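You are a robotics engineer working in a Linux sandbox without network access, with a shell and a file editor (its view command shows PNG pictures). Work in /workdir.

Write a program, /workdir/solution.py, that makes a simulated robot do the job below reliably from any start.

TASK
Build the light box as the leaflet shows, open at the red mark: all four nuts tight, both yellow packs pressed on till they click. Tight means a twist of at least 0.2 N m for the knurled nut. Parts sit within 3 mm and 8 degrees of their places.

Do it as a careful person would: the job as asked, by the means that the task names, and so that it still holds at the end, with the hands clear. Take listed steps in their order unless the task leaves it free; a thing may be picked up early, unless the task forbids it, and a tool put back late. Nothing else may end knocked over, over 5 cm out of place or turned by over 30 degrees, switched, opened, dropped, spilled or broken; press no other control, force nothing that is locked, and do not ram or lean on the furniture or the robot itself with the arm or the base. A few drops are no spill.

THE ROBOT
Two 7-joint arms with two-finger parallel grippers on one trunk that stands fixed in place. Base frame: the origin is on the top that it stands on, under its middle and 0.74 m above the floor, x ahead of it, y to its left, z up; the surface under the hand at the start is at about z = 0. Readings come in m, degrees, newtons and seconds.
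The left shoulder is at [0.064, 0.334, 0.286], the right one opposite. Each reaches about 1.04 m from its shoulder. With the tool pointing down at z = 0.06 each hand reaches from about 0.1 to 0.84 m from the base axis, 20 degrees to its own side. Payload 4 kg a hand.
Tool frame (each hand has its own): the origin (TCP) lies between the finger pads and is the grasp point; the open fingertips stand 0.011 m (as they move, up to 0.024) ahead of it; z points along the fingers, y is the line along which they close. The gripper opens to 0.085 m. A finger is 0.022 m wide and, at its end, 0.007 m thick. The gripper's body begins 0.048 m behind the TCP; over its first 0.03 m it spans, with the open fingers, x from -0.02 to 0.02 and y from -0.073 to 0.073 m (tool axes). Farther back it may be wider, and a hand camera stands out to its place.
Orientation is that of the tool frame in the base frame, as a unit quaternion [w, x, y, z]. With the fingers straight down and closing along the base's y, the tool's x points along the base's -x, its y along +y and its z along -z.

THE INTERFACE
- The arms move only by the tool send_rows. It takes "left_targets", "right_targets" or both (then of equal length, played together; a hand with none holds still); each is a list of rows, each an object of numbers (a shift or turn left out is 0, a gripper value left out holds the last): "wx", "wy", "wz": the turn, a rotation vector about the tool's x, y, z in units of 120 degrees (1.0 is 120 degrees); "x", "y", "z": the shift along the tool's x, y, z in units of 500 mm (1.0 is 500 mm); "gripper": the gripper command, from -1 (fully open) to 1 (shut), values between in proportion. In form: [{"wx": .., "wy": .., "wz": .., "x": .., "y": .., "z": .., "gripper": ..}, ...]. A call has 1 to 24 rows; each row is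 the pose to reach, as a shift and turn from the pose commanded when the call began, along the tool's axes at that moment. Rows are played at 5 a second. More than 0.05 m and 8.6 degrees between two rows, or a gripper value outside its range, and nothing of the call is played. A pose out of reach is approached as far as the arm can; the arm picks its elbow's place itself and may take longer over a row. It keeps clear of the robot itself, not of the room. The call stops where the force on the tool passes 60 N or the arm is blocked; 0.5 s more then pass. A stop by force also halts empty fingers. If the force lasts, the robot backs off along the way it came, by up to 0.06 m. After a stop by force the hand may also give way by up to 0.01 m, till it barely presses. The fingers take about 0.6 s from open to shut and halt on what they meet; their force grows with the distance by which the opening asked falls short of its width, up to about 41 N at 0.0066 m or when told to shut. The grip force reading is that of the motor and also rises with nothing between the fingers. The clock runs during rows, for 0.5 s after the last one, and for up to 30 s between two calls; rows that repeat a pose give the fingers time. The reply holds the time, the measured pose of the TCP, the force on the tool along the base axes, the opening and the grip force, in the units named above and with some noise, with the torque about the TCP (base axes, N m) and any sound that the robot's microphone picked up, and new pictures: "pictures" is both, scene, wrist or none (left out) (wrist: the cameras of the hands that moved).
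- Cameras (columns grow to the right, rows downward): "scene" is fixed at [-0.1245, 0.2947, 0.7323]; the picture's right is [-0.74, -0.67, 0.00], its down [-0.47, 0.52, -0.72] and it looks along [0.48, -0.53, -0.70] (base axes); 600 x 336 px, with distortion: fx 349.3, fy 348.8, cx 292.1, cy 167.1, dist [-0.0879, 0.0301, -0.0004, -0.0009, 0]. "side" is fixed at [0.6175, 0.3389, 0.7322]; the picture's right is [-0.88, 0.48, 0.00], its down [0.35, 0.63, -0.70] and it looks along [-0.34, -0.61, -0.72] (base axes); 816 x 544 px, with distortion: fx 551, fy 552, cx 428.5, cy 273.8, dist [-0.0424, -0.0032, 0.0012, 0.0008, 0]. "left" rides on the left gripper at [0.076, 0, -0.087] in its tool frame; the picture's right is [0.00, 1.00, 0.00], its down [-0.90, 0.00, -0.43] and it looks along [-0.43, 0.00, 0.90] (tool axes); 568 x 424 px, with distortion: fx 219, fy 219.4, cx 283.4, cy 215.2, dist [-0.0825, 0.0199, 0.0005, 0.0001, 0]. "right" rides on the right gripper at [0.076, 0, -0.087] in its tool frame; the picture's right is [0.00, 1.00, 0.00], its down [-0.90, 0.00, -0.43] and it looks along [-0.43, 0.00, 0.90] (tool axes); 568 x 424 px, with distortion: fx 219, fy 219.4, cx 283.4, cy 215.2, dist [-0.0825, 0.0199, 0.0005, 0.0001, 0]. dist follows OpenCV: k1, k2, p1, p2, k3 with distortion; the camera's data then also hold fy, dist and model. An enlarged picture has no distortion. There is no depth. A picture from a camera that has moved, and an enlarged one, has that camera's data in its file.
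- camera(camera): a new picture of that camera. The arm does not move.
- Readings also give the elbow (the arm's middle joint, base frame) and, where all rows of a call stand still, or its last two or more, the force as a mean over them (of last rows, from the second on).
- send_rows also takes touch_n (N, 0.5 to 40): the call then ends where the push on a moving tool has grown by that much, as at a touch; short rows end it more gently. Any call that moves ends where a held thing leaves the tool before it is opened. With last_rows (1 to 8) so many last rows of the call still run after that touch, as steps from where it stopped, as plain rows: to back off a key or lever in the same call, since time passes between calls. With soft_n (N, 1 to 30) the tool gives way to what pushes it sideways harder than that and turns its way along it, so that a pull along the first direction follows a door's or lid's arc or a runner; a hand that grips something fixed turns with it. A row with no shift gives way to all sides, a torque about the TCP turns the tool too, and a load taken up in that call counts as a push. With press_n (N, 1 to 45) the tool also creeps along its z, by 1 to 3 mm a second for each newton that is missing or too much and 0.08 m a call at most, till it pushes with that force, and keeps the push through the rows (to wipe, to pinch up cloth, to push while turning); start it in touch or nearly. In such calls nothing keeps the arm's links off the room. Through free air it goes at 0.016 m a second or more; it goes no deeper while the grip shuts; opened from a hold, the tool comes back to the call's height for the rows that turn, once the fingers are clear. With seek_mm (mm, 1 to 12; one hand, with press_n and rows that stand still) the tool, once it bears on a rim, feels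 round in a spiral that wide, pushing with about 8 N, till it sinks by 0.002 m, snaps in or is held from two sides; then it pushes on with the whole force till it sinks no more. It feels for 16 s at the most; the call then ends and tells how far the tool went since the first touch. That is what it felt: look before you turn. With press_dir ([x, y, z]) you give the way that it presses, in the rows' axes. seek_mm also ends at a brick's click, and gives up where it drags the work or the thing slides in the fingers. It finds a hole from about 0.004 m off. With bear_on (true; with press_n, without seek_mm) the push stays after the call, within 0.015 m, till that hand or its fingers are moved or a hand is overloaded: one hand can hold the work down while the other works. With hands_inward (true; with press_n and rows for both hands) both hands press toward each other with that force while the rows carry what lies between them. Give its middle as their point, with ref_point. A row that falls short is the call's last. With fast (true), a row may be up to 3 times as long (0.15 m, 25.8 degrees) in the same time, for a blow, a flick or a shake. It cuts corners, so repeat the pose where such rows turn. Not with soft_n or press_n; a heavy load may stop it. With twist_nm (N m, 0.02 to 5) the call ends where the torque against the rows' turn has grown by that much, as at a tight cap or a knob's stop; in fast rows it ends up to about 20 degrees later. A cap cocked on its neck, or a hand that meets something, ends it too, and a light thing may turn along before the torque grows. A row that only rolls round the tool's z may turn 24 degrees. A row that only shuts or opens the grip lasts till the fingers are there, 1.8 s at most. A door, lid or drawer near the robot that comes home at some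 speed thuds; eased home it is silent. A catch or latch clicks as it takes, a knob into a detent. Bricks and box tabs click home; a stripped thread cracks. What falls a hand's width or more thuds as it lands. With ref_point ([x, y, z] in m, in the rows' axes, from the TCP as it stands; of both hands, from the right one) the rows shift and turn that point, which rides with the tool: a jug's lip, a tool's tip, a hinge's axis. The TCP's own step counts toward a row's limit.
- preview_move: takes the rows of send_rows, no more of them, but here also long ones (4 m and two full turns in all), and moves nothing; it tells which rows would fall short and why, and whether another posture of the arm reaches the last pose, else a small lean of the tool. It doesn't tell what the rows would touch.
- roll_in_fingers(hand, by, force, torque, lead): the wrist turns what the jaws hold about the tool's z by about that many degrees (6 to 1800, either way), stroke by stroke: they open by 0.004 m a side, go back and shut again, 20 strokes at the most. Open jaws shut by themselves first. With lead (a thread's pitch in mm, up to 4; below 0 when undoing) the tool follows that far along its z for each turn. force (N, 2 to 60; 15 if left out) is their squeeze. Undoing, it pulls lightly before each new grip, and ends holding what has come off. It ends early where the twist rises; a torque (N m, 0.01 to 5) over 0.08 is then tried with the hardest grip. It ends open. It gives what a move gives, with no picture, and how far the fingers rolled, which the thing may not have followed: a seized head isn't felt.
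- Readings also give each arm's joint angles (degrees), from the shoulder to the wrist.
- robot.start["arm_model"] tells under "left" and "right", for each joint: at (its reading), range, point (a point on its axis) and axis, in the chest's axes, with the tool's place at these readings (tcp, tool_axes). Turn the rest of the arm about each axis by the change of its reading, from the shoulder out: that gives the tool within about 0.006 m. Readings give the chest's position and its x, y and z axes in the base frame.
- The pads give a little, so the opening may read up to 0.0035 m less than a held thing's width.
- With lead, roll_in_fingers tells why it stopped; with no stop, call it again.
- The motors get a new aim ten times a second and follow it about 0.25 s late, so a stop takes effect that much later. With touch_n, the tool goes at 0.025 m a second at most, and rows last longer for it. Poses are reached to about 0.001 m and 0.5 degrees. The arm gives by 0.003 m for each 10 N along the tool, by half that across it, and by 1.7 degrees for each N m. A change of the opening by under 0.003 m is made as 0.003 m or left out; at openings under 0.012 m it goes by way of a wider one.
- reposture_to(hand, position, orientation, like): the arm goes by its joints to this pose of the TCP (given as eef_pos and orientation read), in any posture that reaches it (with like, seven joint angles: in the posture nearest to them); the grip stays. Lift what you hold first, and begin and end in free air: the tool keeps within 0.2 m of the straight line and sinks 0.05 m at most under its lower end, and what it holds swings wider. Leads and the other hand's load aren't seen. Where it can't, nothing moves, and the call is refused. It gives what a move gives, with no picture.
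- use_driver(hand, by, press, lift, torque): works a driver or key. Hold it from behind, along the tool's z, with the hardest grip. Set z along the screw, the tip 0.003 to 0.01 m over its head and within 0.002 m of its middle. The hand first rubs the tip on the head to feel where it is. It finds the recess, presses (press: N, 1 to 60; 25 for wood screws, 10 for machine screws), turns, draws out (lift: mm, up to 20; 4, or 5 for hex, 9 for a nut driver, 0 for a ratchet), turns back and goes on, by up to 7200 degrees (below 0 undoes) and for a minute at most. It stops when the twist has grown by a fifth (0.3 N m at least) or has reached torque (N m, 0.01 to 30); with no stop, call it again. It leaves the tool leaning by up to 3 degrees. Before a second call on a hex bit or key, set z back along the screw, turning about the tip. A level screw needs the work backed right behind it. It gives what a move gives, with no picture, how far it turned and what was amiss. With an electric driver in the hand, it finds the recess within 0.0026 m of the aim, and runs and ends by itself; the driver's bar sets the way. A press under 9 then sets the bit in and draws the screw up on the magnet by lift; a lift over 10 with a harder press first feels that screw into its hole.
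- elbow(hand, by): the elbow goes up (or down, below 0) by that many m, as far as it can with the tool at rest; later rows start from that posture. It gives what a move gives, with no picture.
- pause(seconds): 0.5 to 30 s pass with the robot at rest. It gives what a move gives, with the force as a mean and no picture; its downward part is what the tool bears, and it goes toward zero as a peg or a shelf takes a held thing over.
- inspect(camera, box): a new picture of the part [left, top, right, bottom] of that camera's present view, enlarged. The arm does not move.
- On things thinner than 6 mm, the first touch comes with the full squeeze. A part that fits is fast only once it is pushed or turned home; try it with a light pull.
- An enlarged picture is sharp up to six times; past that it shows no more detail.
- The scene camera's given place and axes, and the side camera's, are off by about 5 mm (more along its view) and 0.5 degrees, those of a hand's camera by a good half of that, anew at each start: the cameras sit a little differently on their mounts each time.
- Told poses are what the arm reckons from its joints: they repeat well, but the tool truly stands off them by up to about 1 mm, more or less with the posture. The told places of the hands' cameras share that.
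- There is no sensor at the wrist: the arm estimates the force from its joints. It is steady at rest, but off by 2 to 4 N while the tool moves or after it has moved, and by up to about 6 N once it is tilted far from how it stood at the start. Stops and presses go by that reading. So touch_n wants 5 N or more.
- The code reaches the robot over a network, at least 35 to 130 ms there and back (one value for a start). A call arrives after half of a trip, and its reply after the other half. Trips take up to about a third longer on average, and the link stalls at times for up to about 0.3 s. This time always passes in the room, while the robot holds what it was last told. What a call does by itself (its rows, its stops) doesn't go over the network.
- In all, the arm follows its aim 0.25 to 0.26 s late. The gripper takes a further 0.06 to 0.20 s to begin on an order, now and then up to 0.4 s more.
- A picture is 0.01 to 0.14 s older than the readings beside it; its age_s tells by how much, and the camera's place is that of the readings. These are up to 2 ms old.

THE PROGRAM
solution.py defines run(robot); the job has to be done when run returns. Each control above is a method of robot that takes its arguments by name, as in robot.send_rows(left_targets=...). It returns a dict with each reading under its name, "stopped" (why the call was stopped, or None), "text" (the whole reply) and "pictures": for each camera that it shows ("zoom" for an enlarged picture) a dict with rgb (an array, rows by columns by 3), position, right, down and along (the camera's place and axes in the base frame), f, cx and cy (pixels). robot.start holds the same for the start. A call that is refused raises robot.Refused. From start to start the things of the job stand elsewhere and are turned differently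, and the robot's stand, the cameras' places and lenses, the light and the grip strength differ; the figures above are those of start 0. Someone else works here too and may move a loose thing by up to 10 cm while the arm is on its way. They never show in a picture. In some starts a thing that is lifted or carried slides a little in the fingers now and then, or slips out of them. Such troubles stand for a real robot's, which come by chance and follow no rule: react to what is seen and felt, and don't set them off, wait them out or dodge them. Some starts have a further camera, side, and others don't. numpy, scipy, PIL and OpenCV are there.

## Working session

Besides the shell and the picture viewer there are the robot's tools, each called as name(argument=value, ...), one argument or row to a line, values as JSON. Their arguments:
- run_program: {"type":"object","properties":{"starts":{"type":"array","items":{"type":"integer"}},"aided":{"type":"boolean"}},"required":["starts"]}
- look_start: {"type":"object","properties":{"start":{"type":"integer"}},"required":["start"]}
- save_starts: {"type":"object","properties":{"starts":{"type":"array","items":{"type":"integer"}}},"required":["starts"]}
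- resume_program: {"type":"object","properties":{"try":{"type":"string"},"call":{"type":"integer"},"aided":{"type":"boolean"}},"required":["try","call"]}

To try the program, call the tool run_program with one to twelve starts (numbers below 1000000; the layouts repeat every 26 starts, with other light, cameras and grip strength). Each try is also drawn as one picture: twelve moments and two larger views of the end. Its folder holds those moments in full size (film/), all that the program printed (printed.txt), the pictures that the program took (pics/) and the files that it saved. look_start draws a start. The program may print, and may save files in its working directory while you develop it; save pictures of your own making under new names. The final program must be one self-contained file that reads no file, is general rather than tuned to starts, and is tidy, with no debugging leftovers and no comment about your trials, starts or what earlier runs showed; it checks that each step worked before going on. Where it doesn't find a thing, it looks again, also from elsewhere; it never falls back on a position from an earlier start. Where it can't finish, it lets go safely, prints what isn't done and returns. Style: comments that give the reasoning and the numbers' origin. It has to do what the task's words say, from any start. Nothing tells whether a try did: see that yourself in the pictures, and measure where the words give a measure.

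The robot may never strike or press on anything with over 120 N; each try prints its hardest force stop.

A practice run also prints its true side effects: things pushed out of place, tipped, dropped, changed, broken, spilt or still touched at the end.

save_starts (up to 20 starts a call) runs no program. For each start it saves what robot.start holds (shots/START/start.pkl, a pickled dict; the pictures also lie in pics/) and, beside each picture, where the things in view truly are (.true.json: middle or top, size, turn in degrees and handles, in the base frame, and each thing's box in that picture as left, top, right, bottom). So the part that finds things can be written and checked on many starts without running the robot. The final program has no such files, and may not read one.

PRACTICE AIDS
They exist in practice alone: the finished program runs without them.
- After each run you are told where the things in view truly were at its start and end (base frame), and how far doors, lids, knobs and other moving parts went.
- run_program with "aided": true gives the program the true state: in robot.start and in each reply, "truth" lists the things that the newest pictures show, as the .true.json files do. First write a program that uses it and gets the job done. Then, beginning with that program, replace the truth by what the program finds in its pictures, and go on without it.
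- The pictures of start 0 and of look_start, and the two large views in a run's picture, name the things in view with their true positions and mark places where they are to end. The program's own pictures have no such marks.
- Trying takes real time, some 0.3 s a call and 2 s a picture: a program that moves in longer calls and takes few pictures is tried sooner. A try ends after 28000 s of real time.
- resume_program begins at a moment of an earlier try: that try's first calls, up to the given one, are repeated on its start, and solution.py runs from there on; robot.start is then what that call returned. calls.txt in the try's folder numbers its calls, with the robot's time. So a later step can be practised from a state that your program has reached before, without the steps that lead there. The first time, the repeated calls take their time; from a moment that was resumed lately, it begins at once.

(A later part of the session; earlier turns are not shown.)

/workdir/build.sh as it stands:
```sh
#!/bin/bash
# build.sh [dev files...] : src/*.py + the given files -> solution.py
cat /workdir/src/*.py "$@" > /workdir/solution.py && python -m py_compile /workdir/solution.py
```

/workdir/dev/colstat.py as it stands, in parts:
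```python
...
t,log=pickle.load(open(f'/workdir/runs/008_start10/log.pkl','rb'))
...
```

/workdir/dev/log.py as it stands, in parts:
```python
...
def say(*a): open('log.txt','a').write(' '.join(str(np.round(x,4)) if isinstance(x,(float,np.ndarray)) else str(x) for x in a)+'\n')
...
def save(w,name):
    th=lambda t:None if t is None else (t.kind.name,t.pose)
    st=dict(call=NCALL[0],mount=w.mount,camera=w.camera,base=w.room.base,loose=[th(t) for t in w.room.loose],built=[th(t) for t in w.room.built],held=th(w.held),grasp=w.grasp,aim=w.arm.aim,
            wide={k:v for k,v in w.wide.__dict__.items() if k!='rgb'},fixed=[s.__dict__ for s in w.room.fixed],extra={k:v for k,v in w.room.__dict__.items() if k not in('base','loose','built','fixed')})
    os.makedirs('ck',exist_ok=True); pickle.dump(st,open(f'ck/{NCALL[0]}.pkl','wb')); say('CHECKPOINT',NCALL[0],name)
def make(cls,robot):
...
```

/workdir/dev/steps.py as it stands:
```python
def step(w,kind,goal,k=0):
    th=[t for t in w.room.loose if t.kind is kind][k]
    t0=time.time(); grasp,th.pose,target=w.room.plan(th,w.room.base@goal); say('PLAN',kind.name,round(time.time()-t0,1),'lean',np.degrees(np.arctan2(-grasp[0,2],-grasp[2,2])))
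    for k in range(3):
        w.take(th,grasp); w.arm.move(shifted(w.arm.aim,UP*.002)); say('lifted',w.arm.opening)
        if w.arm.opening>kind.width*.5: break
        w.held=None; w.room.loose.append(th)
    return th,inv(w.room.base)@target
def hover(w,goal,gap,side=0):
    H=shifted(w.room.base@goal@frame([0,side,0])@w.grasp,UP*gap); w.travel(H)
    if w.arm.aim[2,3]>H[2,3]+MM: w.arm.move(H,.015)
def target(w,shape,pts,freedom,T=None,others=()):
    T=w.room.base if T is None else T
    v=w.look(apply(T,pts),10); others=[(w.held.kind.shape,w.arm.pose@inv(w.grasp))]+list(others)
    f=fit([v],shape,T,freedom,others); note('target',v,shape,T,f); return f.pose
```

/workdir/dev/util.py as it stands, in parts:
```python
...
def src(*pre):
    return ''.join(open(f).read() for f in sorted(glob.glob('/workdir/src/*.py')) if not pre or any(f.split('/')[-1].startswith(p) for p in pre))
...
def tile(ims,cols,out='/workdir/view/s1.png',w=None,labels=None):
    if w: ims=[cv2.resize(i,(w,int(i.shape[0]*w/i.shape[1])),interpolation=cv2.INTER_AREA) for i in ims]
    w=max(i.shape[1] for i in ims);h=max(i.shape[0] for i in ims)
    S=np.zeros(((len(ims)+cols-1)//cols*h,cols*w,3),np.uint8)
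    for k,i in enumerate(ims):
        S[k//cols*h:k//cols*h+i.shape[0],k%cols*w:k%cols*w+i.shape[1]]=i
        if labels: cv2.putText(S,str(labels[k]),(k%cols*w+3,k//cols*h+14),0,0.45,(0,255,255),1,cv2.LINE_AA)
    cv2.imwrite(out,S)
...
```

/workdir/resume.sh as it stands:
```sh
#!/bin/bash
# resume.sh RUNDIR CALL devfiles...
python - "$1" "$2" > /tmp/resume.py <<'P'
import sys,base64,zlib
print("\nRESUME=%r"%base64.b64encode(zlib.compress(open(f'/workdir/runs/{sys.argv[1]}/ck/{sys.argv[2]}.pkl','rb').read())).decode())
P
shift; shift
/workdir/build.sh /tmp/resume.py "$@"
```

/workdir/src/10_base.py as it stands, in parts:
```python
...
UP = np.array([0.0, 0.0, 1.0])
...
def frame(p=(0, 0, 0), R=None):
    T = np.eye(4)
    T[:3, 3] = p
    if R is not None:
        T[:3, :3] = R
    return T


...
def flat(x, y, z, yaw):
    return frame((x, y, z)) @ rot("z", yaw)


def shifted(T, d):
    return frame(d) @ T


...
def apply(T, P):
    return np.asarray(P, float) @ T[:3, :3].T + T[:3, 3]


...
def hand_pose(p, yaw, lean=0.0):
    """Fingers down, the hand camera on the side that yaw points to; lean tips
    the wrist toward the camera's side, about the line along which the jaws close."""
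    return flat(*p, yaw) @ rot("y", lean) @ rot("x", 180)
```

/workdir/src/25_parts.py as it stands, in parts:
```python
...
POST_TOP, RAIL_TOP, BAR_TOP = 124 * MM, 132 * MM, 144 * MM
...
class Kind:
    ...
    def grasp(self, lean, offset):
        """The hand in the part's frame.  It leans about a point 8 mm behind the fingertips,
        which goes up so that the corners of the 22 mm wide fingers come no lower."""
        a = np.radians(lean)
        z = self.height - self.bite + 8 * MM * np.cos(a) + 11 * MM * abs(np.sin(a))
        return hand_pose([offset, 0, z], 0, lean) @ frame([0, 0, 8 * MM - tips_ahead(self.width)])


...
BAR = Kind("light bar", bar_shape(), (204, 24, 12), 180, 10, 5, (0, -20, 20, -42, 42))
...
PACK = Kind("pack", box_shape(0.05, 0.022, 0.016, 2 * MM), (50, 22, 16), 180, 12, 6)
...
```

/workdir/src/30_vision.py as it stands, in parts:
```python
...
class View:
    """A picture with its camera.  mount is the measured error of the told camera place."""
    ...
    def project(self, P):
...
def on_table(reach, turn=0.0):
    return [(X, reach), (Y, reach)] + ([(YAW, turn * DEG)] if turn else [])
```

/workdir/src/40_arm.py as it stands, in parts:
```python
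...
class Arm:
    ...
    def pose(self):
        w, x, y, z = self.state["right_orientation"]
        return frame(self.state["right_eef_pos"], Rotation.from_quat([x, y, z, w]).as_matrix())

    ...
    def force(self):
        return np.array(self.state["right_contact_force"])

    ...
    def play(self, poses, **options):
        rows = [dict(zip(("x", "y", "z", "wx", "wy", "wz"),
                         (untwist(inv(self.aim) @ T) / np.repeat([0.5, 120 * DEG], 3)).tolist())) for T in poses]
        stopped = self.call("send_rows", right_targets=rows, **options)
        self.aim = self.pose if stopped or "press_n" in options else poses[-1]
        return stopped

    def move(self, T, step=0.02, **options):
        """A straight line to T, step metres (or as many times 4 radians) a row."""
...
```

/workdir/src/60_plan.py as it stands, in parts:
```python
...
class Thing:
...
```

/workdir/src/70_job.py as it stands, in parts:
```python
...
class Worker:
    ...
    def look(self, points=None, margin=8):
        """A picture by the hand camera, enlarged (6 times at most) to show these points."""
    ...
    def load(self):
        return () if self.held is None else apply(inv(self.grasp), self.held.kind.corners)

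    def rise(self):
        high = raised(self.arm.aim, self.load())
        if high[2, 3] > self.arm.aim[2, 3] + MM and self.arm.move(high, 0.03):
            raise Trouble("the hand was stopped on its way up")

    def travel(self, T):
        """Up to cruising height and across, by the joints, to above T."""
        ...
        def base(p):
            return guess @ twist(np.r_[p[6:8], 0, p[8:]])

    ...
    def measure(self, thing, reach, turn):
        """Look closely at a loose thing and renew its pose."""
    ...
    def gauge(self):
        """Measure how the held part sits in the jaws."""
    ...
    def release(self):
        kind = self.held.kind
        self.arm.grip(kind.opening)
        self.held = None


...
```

View /workdir/runs/016_start9/film.png

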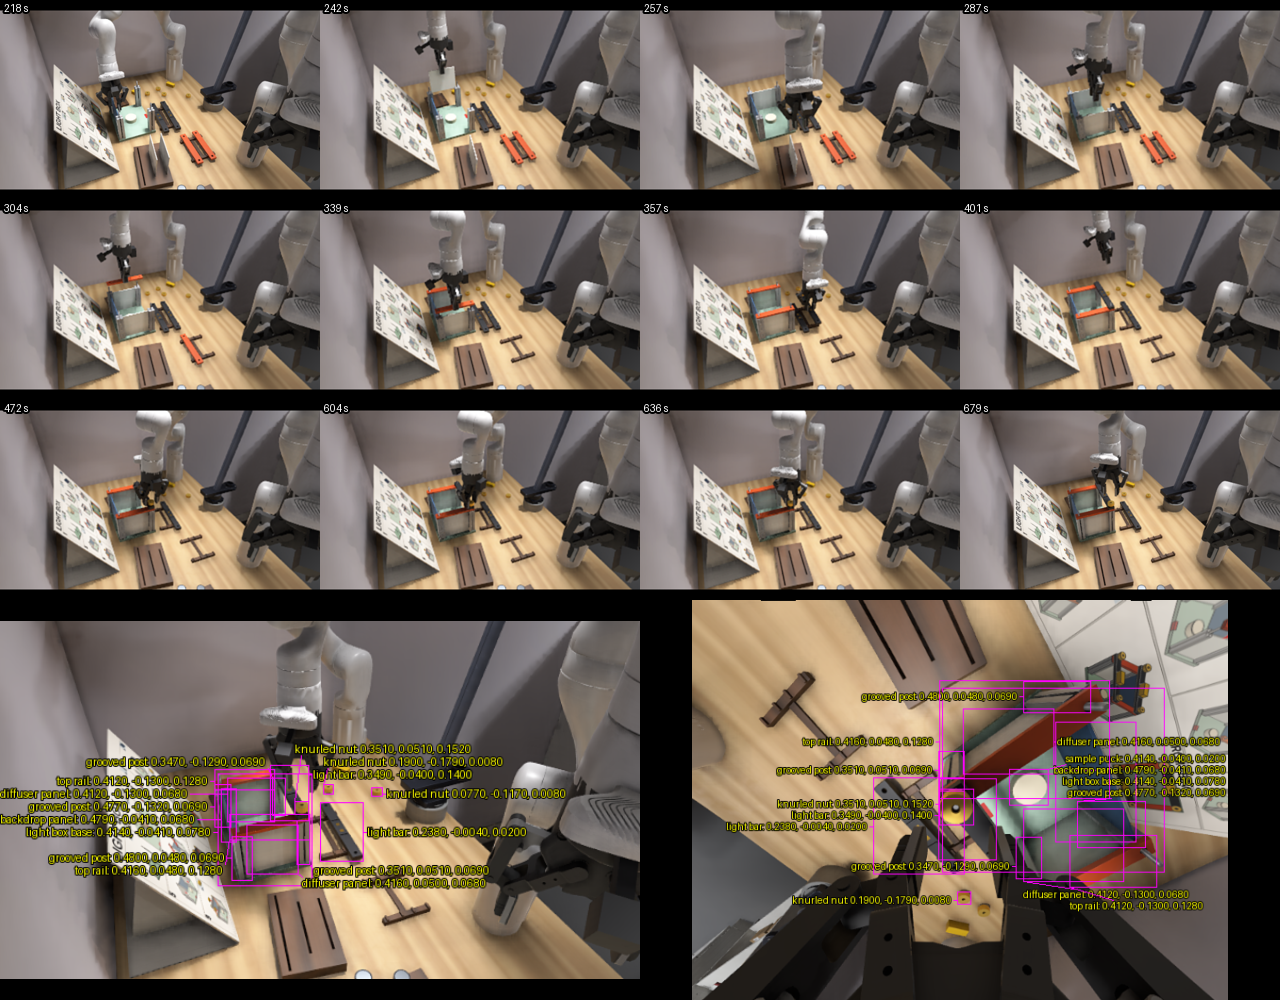

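```bash
cd /workdir && grep -vE "FIT|TURN|PUSH|ROLL" runs/016_start9/log.txt | cut -c1-170 | head -60; grep -E "roll" runs/015_start9/log.txt | cut -c1-500
```

```text
266 send 2  t 618.2 p 349.5 49.4 220.1 F [0.0, 1.7, -1.2] T [-0.4, 0.07, -0.08] w 38.5 0.0  
267 repo 0  t 624.8 p 350.3 48.1 219.3 F [0.3, 2.4, -0.7] T [-0.43, 0.11, 0.09] w 38.5 0.1  
268 send 3  t 626.0 p 350.5 48.2 190.9 F [-0.1, 2.2, 0.0] T [-0.62, -0.09, 0.15] w 38.5 0.1  
269 send 5 {'touch_n': 6} t 627.6 p 350.5 48.4 170.7 F [1.4, 2.1, 0.5] T [-0.32, 0.13, -0.01] w 38.5 0.2  
270 paus 0 {'seconds': 1} t 629.2 p 350.5 48.4 171.0 F [1.4, 2.2, 0.5] T [-0.31, 0.11, -0.03] w 38.5 0.0  
FREE [-109.0]
271 send 1  t 630.5 p 350.3 48.5 171.0 F [0.4, 1.7, 1.1] T [-0.31, 0.05, 0.2] w 26.6 41.7  
272 send 1  t 631.3 p 350.3 48.5 171.0 F [0.6, 1.6, 0.7] T [-0.03, 0.35, 0.11] w 26.6 41.8  
273 paus 0 {'seconds': 0.5} t 632.4 p 350.3 48.5 171.0 F [0.3, 1.8, 0.8] T [-0.05, 0.32, 0.18] w 26.6 41.7  
274 send 1  t 633.3 p 350.2 48.5 171.0 F [0.9, 1.2, 0.3] T [-0.12, 0.23, 0.32] w 26.6 41.8  
275 paus 0 {'seconds': 0.5} t 634.4 p 350.2 48.5 171.0 F [0.9, 0.9, 0.6] T [-0.06, 0.27, 0.27] w 26.6 41.6  
276 send 1  t 635.2 p 350.3 48.5 171.0 F [1.1, 0.2, -0.1] T [-0.08, 0.19, 0.26] w 26.6 42.2  
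277 paus 0 {'seconds': 0.5} t 636.4 p 350.3 48.5 170.9 F [1.5, 0.1, -0.4] T [0.11, 0.42, -0.09] w 26.6 42.1  
278 send 1  t 637.2 p 350.3 48.5 170.9 F [0.1, 0.9, 0.4] T [-0.31, -0.1, 0.13] w 26.6 42.3  
279 paus 0 {'seconds': 0.5} t 638.3 p 350.2 48.4 170.9 F [0.3, 0.5, 0.4] T [-0.15, 0.13, -0.26] w 26.6 41.9  
280 send 1  t 639.2 p 350.3 48.5 170.9 F [-0.3, 1.2, 0.1] T [-0.34, -0.17, 0.2] w 26.6 41.9  
281 paus 0 {'seconds': 0.5} t 640.3 p 350.3 48.4 170.9 F [-0.3, 0.9, 0.2] T [-0.2, -0.03, 0.18] w 26.6 42.0  
282 send 1  t 641.3 p 350.3 48.5 170.8 F [2.1, 1.6, -0.4] T [-0.42, 0.08, 0.15] w 26.6 42.1  
283 paus 0 {'seconds': 0.5} t 642.4 p 350.3 48.4 170.8 F [1.9, 1.6, -0.7] T [-0.37, 0.16, -0.2] w 26.6 42.1  
284 send 1  t 643.2 p 350.3 48.5 170.8 F [1.4, 0.8, -0.6] T [-0.23, 0.05, 0.16] w 26.6 41.9  
285 paus 0 {'seconds': 0.5} t 644.4 p 350.3 48.4 170.8 F [0.9, 0.9, -0.5] T [-0.15, 0.1, 0.11] w 26.6 42.1  
286 send 1  t 645.3 p 350.3 48.5 170.8 F [1.3, 2.3, -0.1] T [-0.59, 0.05, 0.13] w 26.3 42.0  
287 paus 0 {'seconds': 0.5} t 646.4 p 350.3 48.5 170.7 F [0.6, 2.8, 0.0] T [-0.65, 0.01, 0.1] w 26.3 41.5  
288 send 1  t 647.3 p 350.3 48.5 170.7 F [0.5, 2.7, -0.8] T [-0.59, 0.14, 0.13] w 26.3 42.2  
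289 paus 0 {'seconds': 0.5} t 648.4 p 350.3 48.5 170.7 F [0.2, 3.0, -0.9] T [-0.58, 0.17, 0.07] w 26.3 41.4  
290 send 1  t 649.3 p 350.3 48.6 170.7 F [1.4, 2.1, 0.3] T [-0.51, 0.22, 0.27] w 25.9 41.8  
291 paus 0 {'seconds': 0.5} t 650.4 p 350.4 48.6 170.7 F [1.0, 2.0, 0.5] T [-0.59, 0.13, 0.22] w 25.9 41.5  
292 send 1  t 651.3 p 350.4 48.7 170.6 F [0.2, 1.2, -1.4] T [-0.3, 0.04, 0.47] w 25.5 41.7  
293 paus 0 {'seconds': 0.5} t 652.4 p 350.4 48.7 170.6 F [-0.3, 1.2, -1.2] T [-0.43, -0.09, 0.41] w 25.5 42.2  
294 send 1  t 653.3 p 350.5 48.7 170.6 F [1.3, 0.2, -2.0] T [-0.25, 0.05, 0.6] w 25.9 42.1  
295 paus 0 {'seconds': 0.5} t 654.4 p 350.5 48.7 170.6 F [0.4, -0.8, -1.5] T [-0.05, 0.09, 0.16] w 25.9 41.7  
296 send 1  t 655.3 p 350.6 48.8 170.6 F [0.9, 0.4, -1.0] T [-0.39, 0.04, 0.61] w 25.9 41.7  
297 paus 0 {'seconds': 0.5} t 656.4 p 350.6 48.7 170.6 F [1.0, 0.8, -1.4] T [-0.08, 0.09, 0.39] w 25.9 42.0  
298 send 1  t 657.3 p 350.6 48.8 170.6 F [1.2, 1.6, -0.2] T [-0.09, 0.14, -0.44] w 25.9 41.5  
299 paus 0 {'seconds': 0.5} t 658.4 p 350.5 48.8 170.6 F [2.4, 1.0, -0.5] T [0.07, 0.3, -0.18] w 25.9 41.9  
300 send 1  t 659.3 p 350.5 48.8 170.6 F [1.0, 1.7, -0.3] T [-0.33, -0.01, -0.18] w 25.9 42.1  
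301 paus 0 {'seconds': 0.5} t 660.4 p 350.5 48.8 170.5 F [1.6, 1.4, -0.2] T [-0.34, 0.15, -0.28] w 25.9 41.8  
302 send 1  t 661.5 p 350.6 48.7 170.5 F [1.6, 1.1, -0.4] T [-0.19, 0.2, -0.01] w 40.0 0.0  
303 paus 0 {'seconds': 0.5} t 662.6 p 350.6 48.7 170.5 F [1.7, 1.1, -0.4] T [-0.18, 0.22, -0.01] w 40.0 0.0  
FREE [-0.18, 0.22, -0.01]
304 send 1  t 663.4 p 350.2 48.6 170.2 F [1.5, 2.2, -1.1] T [-0.47, 0.13, 0.04] w 40.0 0.1  
305 send 2  t 664.4 p 350.0 48.2 170.4 F [0.1, 0.8, -1.5] T [-0.11, -0.06, 0.05] w 40.0 0.1  
306 send 2  t 665.4 p 349.8 48.6 171.4 F [0.0, 1.3, -0.6] T [-0.32, -0.09, 0.09] w 40.0 0.1  
307 send 2  t 666.3 p 349.7 48.4 170.9 F [0.5, 2.3, -1.1] T [-0.59, 0.18, 0.14] w 40.0 0.1  
308 send 2  t 667.3 p 350.5 48.5 170.3 F [1.1, 0.9, -1.6] T [-0.49, -0.04, -0.03] w 40.0 0.0  
309 send 2  t 668.3 p 350.4 48.5 170.3 F [0.2, 2.3, 0.2] T [-0.42, 0.02, -0.06] w 40.0 0.0  
310 send 7  t 671.0 p 350.7 48.0 171.2 F [0.6, 2.1, -0.5] T [-0.45, -0.12, 0.02] w 40.0 0.1  
311 send 1  t 672.1 p 350.2 48.3 171.0 F [0.5, 2.2, -1.1] T [-0.38, -0.07, 0.22] w 26.6 41.8  
312 send 1  t 672.9 p 350.2 48.4 171.0 F [-0.1, -2.6, -0.6] T [-0.23, 0.15, 0.07] w 26.6 41.8  
313 send 1  t 673.7 p 350.3 48.5 171.0 F [-1.1, -4.6, 0.5] T [-0.32, 0.18, 0.05] w 26.6 42.5  
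314 send 1  t 674.5 p 350.3 49.2 171.1 F [-3.2, -7.4, 1.4] T [-0.52, 0.03, -0.06] w 26.6 42.0  
315 send 1  t 675.3 p 350.5 50.9 171.2 F [-1.7, -9.5, 2.0] T [-0.58, 0.07, -0.28] w 26.6 42.0  
316 send 1  t 676.1 p 350.3 50.6 171.2 F [0.3, 5.7, -1.0] T [-0.41, -0.11, -0.25] w 26.6 41.8  
317 send 1  t 677.7 p 350.3 50.6 171.1 F [0.8, 1.1, -0.9] T [-0.35, 0.05, -0.08] w 39.6 0.1  
318 send 2  t 678.7 p 350.5 48.3 218.8 F [-0.4, 2.1, -1.6] T [-0.34, -0.12, 0.0] w 39.6 0.1  
264 roll 0 {'by': 720, 'lead': 1.0, 'torque': 0.3} t 472.8 p 350.0 50.1 174.5 F [-0.1, 2.5, -0.6] T [-0.5, -0.04, 0.13] w 38.9 0.0  fingers rolled: 720.0 strokes: 5
fingers rolled: 720.0
266 roll 0 {'by': 720, 'lead': 1.0, 'torque': 0.3} t 534.2 p 350.2 49.0 170.9 F [0.1, 2.2, -1.0] T [-0.5, -0.02, -0.08] w 38.5 0.0  fingers rolled: 720.0 strokes: 5
268 roll 0 {'by': 720, 'lead': 1.0, 'torque': 0.3} t 596.0 p 349.9 48.9 168.9 F [0.3, 0.9, -1.6] T [-0.16, -0.01, 0.05] w 38.5 0.1  fingers rolled: 720.0 strokes: 5
270 roll 0 {'by': 720, 'lead': 1.0, 'torque': 0.3} t 608.2 p 350.1 49.0 168.6 F [0.5, 0.4, -1.6] T [-0.22, 0.03, 0.14] w 38.5 0.0 the twist at the wrist rose to the torque asked for fingers rolled: 2.0 strokes: 2 stopped: the twist at the wrist rose to the torque asked for
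272 roll 0 {'by': 720, 'lead': 1.0, 'torque': 0.3} t 619.7 p 350.3 49.2 168.5 F [0.2, 1.2, 0.0] T [-0.17, -0.12, 0.08] w 38.5 0.0 the twist at the wrist rose to the torque asked for fingers rolled: 1.0 strokes: 2 stopped: the twist at the wrist rose to the torque asked for
274 roll 0 {'by': 720, 'lead': 1.0, 'torque': 0.3} t 631.2 p 350.4 49.4 168.5 F [0.1, 0.4, -0.6] T [-0.05, -0.02, 0.01] w 38.5 0.1 the twist at the wrist rose to the torque asked for fingers rolled: 1.0 strokes: 2 stopped: the twist at the wrist rose to the torque asked for
```

```bash
cd /workdir && cat dev/x2.py dev/topdown.py dev/colstat.py; python - <<'E'
import pickle
L=pickle.load(open('runs/008_start9/log.pkl','rb'))
print(type(L),len(L))
for e in L[:40]: print(type(e), e[0] if isinstance(e,(tuple,list)) else list(e.keys())[:8])
E
ls runs; sed -n 1,30p dev/layouts.txt
```

```text
import pickle,time
SH=np.array([0.06,-0.33,0.286])
def joints(T,side=1):
    S=SH*[1,side,1]
    W=T[:3,3]-0.3095*T[:3,2]-S
    az=np.degrees(np.arctan2(W[1],W[0]));d=np.linalg.norm(W);a,b=0.4208,0.3143
    j4=180-np.degrees(np.arccos(np.clip((a*a+b*b-d*d)/(2*a*b),-1,1)))
    j2=np.degrees(np.arccos(W[2]/d)-np.arccos(np.clip((a*a+d*d-b*b)/(2*a*d),-1,1)))
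    M=(inv(rot('z',az)@rot('y',j2+j4))@T@rot('z',180))[:3,:3]
    e=Rotation.from_matrix(M).as_euler('ZYZ',degrees=True)
    if abs(e[0])>90: e=np.array([wrap(e[0]+180),-e[1],wrap(e[2]+180)])
    return np.array([az*side,j2,0,j4,-e[0]*side,e[1],-e[2]*side])
def run(robot):
    st=dict(robot.start); log=[]
    def rp(T,hand='right'):
        q=joints(T,1 if hand=='right' else -1)
        x,y,z,w=Rotation.from_matrix(T[:3,:3]).as_quat()
        r=robot.reposture_to(hand=hand,position=T[:3,3].tolist(),orientation=[w,x,y,z],like=q.tolist())
        st.update(r); print(np.round(q),r[hand+'_joint angles'],r['clock'],r['stopped'])
    def pic(tag,box=None):
        c=(robot.camera(camera='right')['pictures']['right'] if box is None else robot.inspect(camera='right',box=box)['pictures']['zoom'])
        log.append((tag,c,{k:v for k,v in st.items() if k.startswith('right')})); return c
    truth=robot.start['truth']
    rp(hand_pose([0.3,0.55,0.36],40),'left')
    for p,yaw in (([0.45,-0.30,0.36],0),([0.25,-0.30,0.36],0),([0.22,0.0,0.36],0),([0.45,0.02,0.34],0)):
        rp(hand_pose(p,yaw)); pic('survey')
    b=[t for t in truth if t['name']=='light box base'][0]
    x,y,_=b['centre']; az=np.degrees(np.arctan2(y+0.33,x-0.06))
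    for dy,z in ((-135,0.21),(-45,0.21),(45,0.21),(135,0.21)):
        rp(hand_pose([x,y,z],az+dy)); pic('cal'); pic('calz',[134,50,434,274])
    pickle.dump((truth,log),open('log.pkl','wb'))
import pickle,sys
exec(open('/workdir/dev/lib0.py').read())
def top(c,z=0,res=0.003):
    xs=np.arange(0.9,-0.2,-res); ys=np.arange(0.6,-0.9,-res)
    P=np.stack(list(np.meshgrid(xs,ys,indexing='ij'))+[np.full((len(xs),len(ys)),z)],-1)
    uv=proj(c,P).astype(np.float32)
    d=(P-c['position']); ok=(d@c['along'])/np.linalg.norm(d,axis=-1)>0.5
    uv[~ok]=-1
    im=cv2.remap(c['rgb'][...,::-1],uv[...,0],uv[...,1],cv2.INTER_LINEAR)
    for x in np.arange(-0.2,0.9,0.1): cv2.line(im,(0,int((0.9-x)/res)),(1000,int((0.9-x)/res)),(255,255,0) if abs(x)>1e-6 else (0,0,255),1)
    for y in np.arange(-0.9,0.6,0.1): cv2.line(im,(int((0.6-y)/res),0),(int((0.6-y)/res),1000),(255,255,0) if abs(y)>1e-6 else (0,0,255),1)
    return im
rows=[]
for s in sys.argv[1:]:
    d=pickle.load(open(f'/workdir/shots/{s}/start.pkl','rb'))
    rows.append(np.hstack([top(d['pictures'][k]) for k in('side','scene','right','left')]))
cv2.imwrite('/workdir/view/s1.png',np.vstack(rows))
import pickle,json,glob,numpy as np,cv2
exec(open('/workdir/dev/lib0.py').read())
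np.set_printoptions(precision=2,suppress=True,linewidth=200)
import collections
S=collections.defaultdict(list)
def feats(rgb):
    l=np.log(rgb.astype(np.float32)+6); return np.stack([l[...,0]-l[...,1],l[...,1]-l[...,2],l[...,1]],-1)
def do(c,truth):
    f=feats(c['rgb']); h,w=f.shape[:2]
    g=np.stack(np.meshgrid(np.arange(0.08,0.52,0.01),np.arange(-0.42,0.3,0.01),[0]),-1).reshape(-1,3)
    uv=proj(c,g); ok=(uv[:,0]>0)&(uv[:,0]<w-1)&(uv[:,1]>0)&(uv[:,1]<245)
    if ok.sum()<200: return
    x=f[uv[ok,1].astype(int),uv[ok,0].astype(int)]
    x=x[(x[:,0]>0.05)&(x[:,0]<.5)&(x[:,1]>0.2)&(x[:,1]<0.8)&(x[:,2]>4.4)]
    wood=np.median(x,0); S['WOODabs'].append(wood); S['wood']+=list(x[::10]-wood)
    for t in truth:
        n=t['name']; z=t['foot_top_z'][1]
        pts={'light box base':[(0.05,0,.01),(-.05,0,.01),(0,0.045,.01)],'grooved post':[(.008,.008,z),(-.008,-.008,z)],'sample puck':[(0,0,z),(.01,0,z)],'top rail':[(0,0,z),(.03,0,z),(-.03,0,z)],'light bar':[(.05,0,z-.003),(-.05,0,z-.003)],'knurled nut':[(.008,0,z),(-.008,0,z),(0,.008,z)],'backdrop panel':[(0,0,.095)],'diffuser panel':[(0,0,.095)]}[n]
        P=np.array(pts)@Rz(t['yaw']).T+[*t['centre'][:2],0]
        for u,v in proj(c,P):
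            if 30<u<w-30 and 5<v<240: S[n].append(f[int(round(v)),int(round(u))]-wood)
for s in (1,2,6,9,10,12,13,24):
    t,log=pickle.load(open(f'/workdir/runs/008_start{s}/log.pkl','rb'))
    for tag,c,_ in log:
        if tag=='survey': do(c,t)
for s in range(26):
    d=pickle.load(open(f'/workdir/shots/{s}/start.pkl','rb'))
    do(d['pictures']['right'],json.load(open(f'/workdir/shots/{s}/pics/000_right.true.json'))['things'])
for n,l in S.items():
    l=np.array(l); print(n.ljust(16),len(l),*[np.percentile(l[:,k],[3,15,50,85,97]) for k in range(3)])
t,log=pickle.load(open(f'/workdir/runs/008_start10/log.pkl','rb'))
t,log2=pickle.load(open(f'/workdir/runs/008_start24/log.pkl','rb'))
rows=[]
for c in (log[1][1],log2[1][1],log2[0][1]):
    f=feats(c['rgb'])[:280]
    rows.append(np.hstack([np.clip((f[...,0]-.25)*250+128,0,255),np.clip((f[...,1]-.45)*200+128,0,255),np.clip((f[...,1]-1.5*f[...,0]-.08)*250+128,0,255)]))
cv2.imwrite('/workdir/view/s1.png',np.vstack(rows).astype(np.uint8))
<class 'tuple'> 2
<class 'list'> {'name': 'light box base', 'centre': [0.415, -0.042, 0.078], 'size': [0.21, 0.16, 0.156], 'yaw': -90.0, 'tilt': 0, 'foot_top_z': [0.0, 0.156]}
<class 'list'> ('survey', {'position': array([ 0.5256, -0.3009,  0.4455]), 'right': array([-0.0042, -1.    , -0.    ]), 'down': array([-0.904 ,  0.0038,  0.4276]), 'along': array([-0.4276,  0.0019, -0.904 ]), 'f': 219.0, 'cx': 283.4, 'cy': 215.2, 'fy': 219.4, 'dist': array([-0.0825,  0.0199,  0.0005,  0.0001,  0.    ]), 'model': 'radial', 'age_s': 0.033, 'rgb': array([[[159, 164, 158],
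        [155, 159, 152],
        [145, 151, 143],
        ...,
        [ 97,  91,  89],
        [ 99,  92,  91],
        [ 99,  92,  89]],

       [[192, 196, 191],
        [183, 187, 181],
        [169, 173, 168],
        ...,
        [ 99,  92,  90],
        [ 99,  91,  89],
        [ 96,  90,  87]],

       [[209, 212, 207],
        [204, 207, 203],
        [197, 201, 198],
        ...,
        [ 98,  91,  90],
        [ 98,  92,  90],
        [ 96,  90,  87]],

       ...,

       [[ 24,  23,  24],
        [ 25,  26,  25],
        [ 25,  24,  26],
        ...,
        [ 16,  16,  16],
        [ 17,  16,  16],
        [ 18,  17,  18]],

       [[ 22,  23,  22],
        [ 22,  23,  23],
        [ 24,  23,  25],
        ...,
        [ 16,  15,  15],
        [ 16,  15,  16],
        [ 17,  16,  17]],

       [[ 21,  23,  23],
        [ 23,  24,  24],
        [ 27,  24,  26],
        ...,
        [ 16,  15,  15],
        [ 16,  14,  18],
        [ 18,  16,  17]]], shape=(424, 568, 3), dtype=uint8)}, {'right_eef_pos': [0.4503, -0.2999, 0.3598], 'right_orientation': [0.0, 1.0, -0.002, 0.002], 'right_contact_force': [-0.4, 1.0, -1.1], 'right_wrist_torque': [-0.45, -0.02, 0.17], 'right_grip_width': 0.0851, 'right_grip_force': 0.1, 'right_joint angles': [1.9, 10.7, -3.0, 84.8, 0.6, 84.3, -5.0], 'right_elbow': [0.1379, -0.333, 0.6988]})
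002_start1
004_start1
005_start1
006_start1
007_start1
008_start1
008_start10
008_start12
008_start13
008_start2
008_start24
008_start6
008_start9
009_start9
010_start9
011_start9
012_start9
013_start9
014_start9
015_start9
016_start9
== start 0 L [0.3748, -0.0294, 0.3495] R [0.276, -0.3679, 0.2898] chest [0.0, -0.0001, 0.2857] ['scene', 'right', 'left', 'side']
   backdrop panel 0.478,0.052,0.059 y-78 [0.164, 0.003, 0.108]
   diffuser panel 0.400,0.035,0.059 y-78 | 0.439,0.043,0.059 y-78 [0.114, 0.003, 0.108]
   grooved post 0.420,-0.524,0.065 y-92 | 0.422,-0.454,0.065 y-92 | 0.484,-0.526,0.065 y-92 | 0.486,-0.456,0.065 y-92 [0.024, 0.024, 0.11]
   knurled nut 0.207,-0.362,0.008 y105 | 0.248,-0.434,0.008 y54 | 0.269,-0.382,0.008 y88 [0.027, 0.026, 0.016]
   light bar 0.152,-0.117,0.008 y86 | 0.298,-0.238,0.020 y-91 [0.204, 0.024, 0.016]
   light box base 0.426,-0.219,0.078 y-93 [0.21, 0.16, 0.156]
   sample puck 0.318,-0.583,0.012 y-4 [0.05, 0.05, 0.024]
   top rail 0.232,0.046,0.016 y-82 | 0.287,0.054,0.016 y-82 [0.154, 0.024, 0.008]
== start 1 L [0.5435, -0.0036, 0.3081] R [0.3796, -0.4992, 0.3073] chest [-0.0, 0.0002, 0.2858] ['scene', 'right', 'left', 'side']
   backdrop panel 0.496,0.018,0.059 y-86 [0.164, 0.003, 0.108]
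   diffuser panel 0.416,0.013,0.059 y-86 | 0.456,0.015,0.059 y-86 [0.114, 0.003, 0.108]
   grooved post 0.408,-0.490,0.065 y-90 | 0.408,-0.420,0.065 y-90 | 0.472,-0.490,0.065 y-90 | 0.472,-0.420,0.065 y-90 [0.024, 0.024, 0.11]
   knurled nut 0.143,-0.374,0.008 y174 | 0.196,-0.423,0.008 y-49 | 0.255,-0.363,0.008 y-104 [0.027, 0.026, 0.016]
   light bar 0.212,-0.214,0.020 y-69 | 0.263,-0.195,0.020 y-69 [0.204, 0.024, 0.016]
   light box base 0.414,-0.236,0.078 y-87 [0.21, 0.16, 0.156]
   sample puck 0.598,-0.515,0.012 y-166 [0.05, 0.05, 0.024]
   top rail 0.253,0.055,0.016 y-90 | 0.309,0.054,0.016 y-90 [0.154, 0.024, 0.008]
== start 2 L [0.5366, -0.0866, 0.2968] R [0.4744, -0.5161, 0.279] chest [0.0001, 0.0, 0.2858] ['scene', 'right', 'left', 'side']
   backdrop panel 0.468,0.004,0.059 y-87 [0.164, 0.003, 0.108]
   diffuser panel 0.388,0.000,0.059 y-87 | 0.428,0.002,0.059 y-87 [0.114, 0.003, 0.108]
   grooved post 0.415,-0.467,0.065 y-103 | 0.430,-0.399,0.065 y-103 | 0.477,-0.481,0.065 y-103 | 0.492,-0.413,0.065 y-103 [0.024, 0.024, 0.11]
   knurled nut 0.222,-0.394,0.008 y129 | 0.274,-0.414,0.008 y87 | 0.288,-0.359,0.008 y-35 [0.027, 0.026, 0.016]
   light bar 0.154,-0.452,0.008 y-81 | 0.171,-0.139,0.008 y81 [0.204, 0.024, 0.016]
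   light box base 0.424,-0.240,0.078 y84 [0.21, 0.16, 0.156]
   sample puck 0.346,-0.577,0.012 y-131 [0.05, 0.05, 0.024]
   top rail 0.258,0.006,0.016 y-97 | 0.314,0.000,0.016 y-97 [0.154, 0.024, 0.008]
== start 3 L [0.5424, -0.0335, 0.2967] R [0.3981, -0.4847, 0.2685] chest [0.0001, 0.0, 0.2858] ['scene', 'right', 'left', 'side']
   backdrop panel 0.481,0.014,0.059 y-102 [0.164, 0.003, 0.108]
   diffuser panel 0.403,0.031,0.059 y-102 | 0.442,0.022,0.059 y-102 [0.114, 0.003, 0.108]
```

```bash
cd /workdir && python - <<'E'
exec(open('dev/util.py').read()); exec(src('1','2','3'))
t,log=pickle.load(open('runs/008_start9/log.pkl','rb'))
ims=[np.ascontiguousarray(c['rgb'][...,::-1]) for tag,c,_ in log if tag=='survey']
tile(ims,2)
E
```

```text
(no output)
```

View /workdir/view/s1.png

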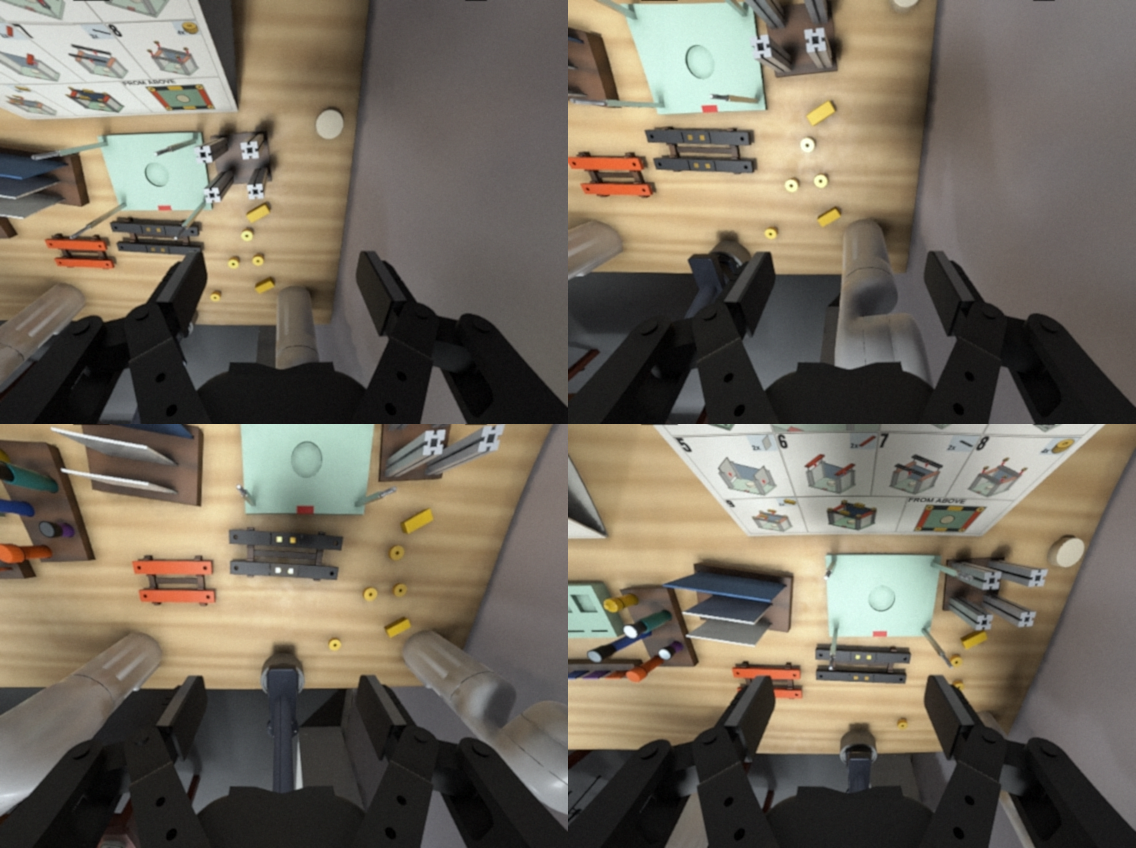

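```bash
cd /workdir && python - <<'E'
exec(open('dev/util.py').read()); exec(src('1','2','3'))
t,log=pickle.load(open('runs/008_start9/log.pkl','rb'))
vs=[View(c) for tag,c,_ in log if tag=='survey']
v=vs[1]
def hit(v,uv,z):
    r=least_squares(lambda p:v.project(np.array([*p,z]))-uv,[.25,-.3]); return r.x
for uv in ((253,112),(261,216),(243,121),(264,104),(252,222),(270,210)): print(np.round(hit(v,np.array(uv),.012),4).tolist())
E
cat > dev/x9.py <<'E'
def run(robot):
    w=make(Worker,robot); a=w.arm; a.aim=a.pose; w.held=None; w.rise(); pics=[]
    w.room.loose=[t for t in w.room.loose if t.kind is not PACK]
    th=Thing(PACK,flat(.287,-.243,0,-52)); w.room.loose.append(th)
    for yaw in (-100,-10,80,150):
        w.travel(hand_pose([*th.pose[:2,3],.1],yaw)); a.move(shifted(a.aim,-UP*.04),.02)
        pics.append(w.look(apply(th.pose,PACK.corners),20).__dict__|{'blockers':[]})
    pickle.dump((th.pose,pics),open('pack.pkl','wb'))
    w.rise(); w.travel(th.pose@PACK.grasp(0,0)); w.measure(th,.012,20)
    th,goal=step(w,PACK,flat(0,-.065,BAR_TOP,0)); say('width',a.opening)
    hover(w,goal,.05,.045); w.gauge(); save(w,'pack held')
    w.look(apply(w.room.base@goal,PACK.corners),30)
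    bar=[t for t in w.room.built if t.kind is BAR][1]; T=w.room.base@bar.pose
    S=target(w,BAR.shape,PACK.corners+[0,0,.012],on_table(.005,2),T)
    H=S@frame(UP*.012)@w.grasp; say('seat',H[:3,3]); a.move(shifted(H,UP*.03),.01); a.move(shifted(H,UP*.01),.01); w.look(apply(w.room.base@goal,PACK.corners),30)
    a.move(shifted(H,-UP*.004),.001,touch_n=5); say('above seat',(a.pose[2,3]-H[2,3])*1e3); w.look(apply(w.room.base@goal,PACK.corners),30)
    for k in range(14):
        st=a.play([shifted(a.aim,-UP*.001)]); say('PRESS',k,(a.pose[2,3]-H[2,3])*1e3,a.force,[l for l in a.state['text'].split('\n') if not l.startswith(('left','right','chest','clock'))],[q for q in a.state if not q.startswith(('left','right','chest'))] if k==0 else '')
        if st or a.force[2]>45: break
    w.look(apply(w.room.base@goal,PACK.corners),30)
    a.aim=a.pose; a.play([a.aim])
    for k in range(3): a.play([shifted(a.aim,UP*.001)]); say('PULL',k,(a.pose[2,3]-H[2,3])*1e3,a.force)
    a.play([shifted(a.aim,-UP*.003)]); w.release(); w.rise(); w.look(apply(w.room.base@goal,PACK.corners),30)
E
ls runs/015_start9/ck
```

```text
[0.3286, -0.2456]
[0.1192, -0.2508]
[0.3134, -0.2262]
[0.3418, -0.2661]
[0.1046, -0.23]
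[0.1335, -0.271]
145.pkl
166.pkl
186.pkl
206.pkl
226.pkl
246.pkl
261.pkl
263.pkl
```

```bash
cd /workdir && sed -i 's/flat(.287,-.243,0,-52)/flat(.3286,-.2456,0,-54.6)/' dev/x9.py && ./resume.sh 015_start9 263 dev/log.py dev/steps.py dev/x9.py
```

```text
(no output)
```

resume_program(
  try="015_start9",
  call=271,
  aided=true,
)

```text
start 9: the program ran to its end; ended at 700 s after 64 calls; force stops 0; side effects: none; picture: runs/017_start9/film.png
truly, at the start (base frame, m): light box base middle [0.415, -0.042, 0.078], turned -90.0 degrees; grooved post middle [0.471, -0.183, 0.065], turned -86.0 degrees; grooved post middle [0.476, -0.253, 0.065], turned -86.0 degrees; grooved post middle [0.407, -0.188, 0.065], turned -86.0 degrees; grooved post middle [0.413, -0.258, 0.065], turned -86.0 degrees; diffuser panel middle [0.378, 0.231, 0.059], turned -100.0 degrees; diffuser panel middle [0.417, 0.224, 0.059], turned -100.0 degrees; backdrop panel middle [0.456, 0.217, 0.059], turned -100.0 degrees; sample puck middle [0.507, -0.387, 0.012], turned -165.0 degrees; top rail middle [0.19, 0.212, 0.016], turned -92.0 degrees; light bar middle [0.238, -0.005, 0.02], turned -94.0 degrees; top rail middle [0.246, 0.21, 0.016], turned -92.0 degrees; light bar middle [0.292, -0.008, 0.02], turned -94.0 degrees; knurled nut middle [0.19, -0.179, 0.008], turned -151.0 degrees; knurled nut middle [0.077, -0.117, 0.008], turned 176.0 degrees; knurled nut middle [0.271, -0.219, 0.008], turned -174.0 degrees
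truly, at the end (base frame, m): light box base middle [0.415, -0.042, 0.078], turned -90.0 degrees; grooved post middle [0.351, 0.049, 0.069], turned -90.0 degrees; grooved post middle [0.35, -0.131, 0.069], turned -90.0 degrees; grooved post middle [0.48, -0.132, 0.069], turned -90.0 degrees; grooved post middle [0.48, 0.048, 0.069], turned -90.0 degrees; diffuser panel middle [0.415, -0.132, 0.068], turned 180.0 degrees; diffuser panel middle [0.416, 0.049, 0.068], turned 180.0 degrees; backdrop panel middle [0.48, -0.042, 0.068], turned -90.0 degrees; sample puck middle [0.415, -0.042, 0.02], turned 180.0 degrees; top rail middle [0.415, -0.131, 0.128], turned -180.0 degrees; light bar middle [0.238, -0.004, 0.02], turned -93.0 degrees; top rail middle [0.416, 0.047, 0.128], turned 180.0 degrees; light bar middle [0.35, -0.043, 0.14], turned -91.0 degrees; knurled nut middle [0.19, -0.179, 0.008], turned -151.0 degrees; knurled nut middle [0.077, -0.117, 0.008], turned 176.0 degrees; knurled nut middle [0.35, 0.048, 0.152], turned -109.0 degrees
```

```bash
cd /workdir; cut -c1-260 runs/017_start9/log.txt | tail -62; ls runs/017_start9/pics
```

```text
PLAN pack 0.1 lean -0.0
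285 send 1  t 658.1 p 328.7 -246.0 218.6 F [1.4, 1.3, -0.5] T [-0.49, 0.32, 0.01] w 34.4 0.2  
286 repo 0  t 659.1 p 325.4 -246.5 218.6 F [1.5, 1.5, -1.2] T [-0.18, 0.15, 0.06] w 34.4 0.0  
  FIT 1 measure pack q 0.60 n 95 (0.36 -0.38 0.00 0.00 0.00 0.70)
288 send 8  t 661.5 p 325.3 -246.3 70.1 F [1.2, 1.5, -0.6] T [-0.15, 0.23, 0.07] w 34.4 0.1  
  FIT 2 measure pack q 0.73 n 99 (-0.37 0.52 0.00 0.00 0.00 -0.54)
290 send 3  t 662.9 p 326.0 -246.7 44.6 F [0.4, 2.2, 0.2] T [-0.44, 0.15, 0.1] w 34.4 0.1  
291 send 5 {'touch_n': 8} t 664.5 p 325.5 -246.3 28.2 F [0.6, 1.0, -1.3] T [-0.29, 0.0, 0.08] w 34.4 0.2  
292 send 1  t 665.7 p 325.4 -246.4 28.3 F [0.8, 0.1, -0.8] T [-0.1, 0.06, 0.06] w 21.8 41.7  
293 send 4  t 667.1 p 326.0 -246.6 58.1 F [0.3, 2.1, -1.3] T [-0.46, 0.12, -0.2] w 21.8 42.3  
294 send 1  t 667.9 p 326.0 -246.7 59.9 F [0.4, 1.8, -1.0] T [-0.55, 0.08, 0.03] w 21.8 41.5  
lifted 0.0218
width 0.0218
295 send 6  t 669.8 p 325.8 -246.0 223.9 F [0.6, 2.1, -1.1] T [-0.25, -0.09, 0.11] w 21.8 41.8  
296 repo 0  t 676.5 p 305.0 -41.3 223.2 F [-1.0, 1.2, -0.8] T [-0.13, -0.15, -0.01] w 21.8 42.2  
  FIT 3 gauge pack q 0.60 n 99 (-1.77 -0.32 0.00 0.05 -0.00 0.08)
  FIT 4 gauge free pack q 0.66 n 86 (-0.25 -0.47 1.77 0.17 -1.03 -0.04)
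CHECKPOINT 297 pack held
  FIT 5 target  q 0.82 n 131 (-0.85 -0.27 0.00 0.00 0.00 -0.63)
seat [ 0.3497 -0.0418  0.1705]
300 send 6  t 678.8 p 350.2 -41.9 200.4 F [0.4, 0.6, -2.2] T [-0.18, -0.07, 0.01] w 21.8 41.8  
301 send 2  t 679.8 p 349.6 -41.8 180.1 F [1.7, 1.9, -1.2] T [-0.53, 0.13, 0.12] w 21.8 41.5  
303 send 15 {'touch_n': 5} t 682.0 p 349.9 -41.6 176.5 F [1.0, 2.1, -0.1] T [-0.53, 0.16, -0.02] w 21.8 41.6 stopped in row 8 (right hand): the force on the tool changed by as much as was asked; the commanded pose now l 
above seat 5.982
305 send 1  t 682.9 p 349.9 -41.6 176.4 F [0.6, 1.5, 2.3] T [-0.46, 0.18, 0.0] w 21.8 42.6  
PRESS 0 5.882 [0.6 1.5 2.3] [] ['stopped', 'text', 'clock', '4.05 times; it has an f, cx and cy of its own', 'truth', 'pictures', 'arm_model', 'stopped in row 8 (right hand)']
306 send 1  t 683.7 p 349.9 -41.6 176.4 F [0.1, 1.2, 4.3] T [-0.4, 0.14, -0.02] w 21.8 41.8  
PRESS 1 5.882 [0.1 1.2 4.3] [] 
307 send 1  t 684.5 p 349.9 -41.6 176.3 F [1.7, 2.7, 5.4] T [-0.37, 0.37, -0.03] w 21.8 41.4  
PRESS 2 5.782 [1.7 2.7 5.4] [] 
308 send 1  t 685.3 p 350.0 -41.6 176.3 F [1.1, 0.5, 7.2] T [-0.34, 0.39, 0.02] w 21.8 42.0  
PRESS 3 5.782 [1.1 0.5 7.2] [] 
309 send 1  t 686.1 p 350.0 -41.6 176.2 F [0.2, 0.6, 9.6] T [-0.12, 0.19, 0.05] w 21.8 42.2  
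PRESS 4 5.682 [0.2 0.6 9.6] [] 
310 send 1  t 686.9 p 350.0 -41.7 176.2 F [-1.0, -0.1, 13.1] T [-0.04, 0.33, 0.08] w 21.8 41.7  
PRESS 5 5.682 [-1.  -0.1 13.1] [] 
311 send 1  t 687.7 p 350.0 -41.6 176.2 F [0.0, 0.2, 12.3] T [-0.1, 0.35, 0.04] w 21.8 41.8  
PRESS 6 5.682 [ 0.   0.2 12.3] [] 
312 send 1  t 688.5 p 350.0 -41.6 176.1 F [0.0, 0.0, 13.1] T [-0.06, 0.4, 0.06] w 21.8 41.9  
PRESS 7 5.582 [ 0.   0.  13.1] [] 
313 send 1  t 689.3 p 350.1 -41.6 176.1 F [-0.5, -0.7, 15.4] T [-0.01, 0.44, 0.09] w 21.8 41.1  
PRESS 8 5.582 [-0.5 -0.7 15.4] [] 
314 send 1  t 690.1 p 350.4 -41.5 175.8 F [-3.3, -1.5, 18.4] T [-0.03, 0.05, 0.1] w 21.8 41.9  
PRESS 9 5.282 [-3.3 -1.5 18.4] [] 
315 send 1  t 690.9 p 350.1 -41.5 175.2 F [-2.8, -1.6, 19.9] T [-0.03, 0.26, 0.06] w 21.8 42.1  
PRESS 10 4.682 [-2.8 -1.6 19.9] [] 
316 send 1  t 691.7 p 350.1 -41.6 174.7 F [-2.8, -1.6, 19.9] T [-0.03, 0.28, 0.07] w 21.8 41.2  
PRESS 11 4.182 [-2.8 -1.6 19.9] [] 
317 send 1  t 692.5 p 350.2 -41.6 174.1 F [-2.8, -1.9, 22.1] T [-0.06, 0.33, 0.09] w 21.8 41.7  
PRESS 12 3.582 [-2.8 -1.9 22.1] [] 
318 send 1  t 693.3 p 350.4 -41.4 174.0 F [-2.5, -1.7, 21.8] T [-0.13, 0.28, 0.11] w 21.8 41.8  
PRESS 13 3.482 [-2.5 -1.7 21.8] [] 
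320 send 1  t 694.2 p 350.3 -41.3 173.3 F [-4.2, -1.9, 21.0] T [-0.02, -0.09, 0.11] w 21.8 41.4  
321 send 1  t 695.0 p 350.5 -41.2 173.3 F [-3.9, -1.8, 19.9] T [0.02, -0.14, 0.08] w 21.8 41.4  
PULL 0 2.782 [-3.9 -1.8 19.9]
322 send 1  t 695.8 p 350.5 -41.1 173.2 F [-2.5, -1.5, 15.6] T [0.16, -0.18, -0.05] w 21.8 41.6  
PULL 1 2.682 [-2.5 -1.5 15.6]
323 send 1  t 696.6 p 350.7 -41.0 173.2 F [0.0, -1.8, 17.0] T [-0.13, 0.2, 0.06] w 21.8 41.6  
PULL 2 2.682 [ 0.  -1.8 17. ]
324 send 1  t 697.4 p 350.8 -40.9 173.1 F [-0.7, -2.1, 21.6] T [-0.5, 0.05, 0.04] w 21.8 41.9  
325 send 1  t 698.9 p 350.6 -41.1 172.9 F [0.0, 0.3, -0.9] T [-0.21, -0.37, 0.1] w 33.7 0.0  
326 send 2  t 699.9 p 349.3 -41.1 208.0 F [-0.3, 1.5, -0.2] T [-0.19, -0.03, -0.06] w 33.7 0.1  
319_zoom.json
319_zoom.png
321_right.json
321_right.png
325_zoom.json
325_zoom.png
329_zoom.json
329_zoom.png
333_zoom.json
333_zoom.png
337_zoom.json
337_zoom.png
341_zoom.json
341_zoom.png
344_zoom.json
344_zoom.png
346_zoom.json
346_zoom.png
354_zoom.json
354_zoom.png
355_zoom.json
355_zoom.png
356_zoom.json
356_zoom.png
359_zoom.json
359_zoom.png
361_zoom.json
361_zoom.png
377_zoom.json
377_zoom.png
385_zoom.json
385_zoom.png
```

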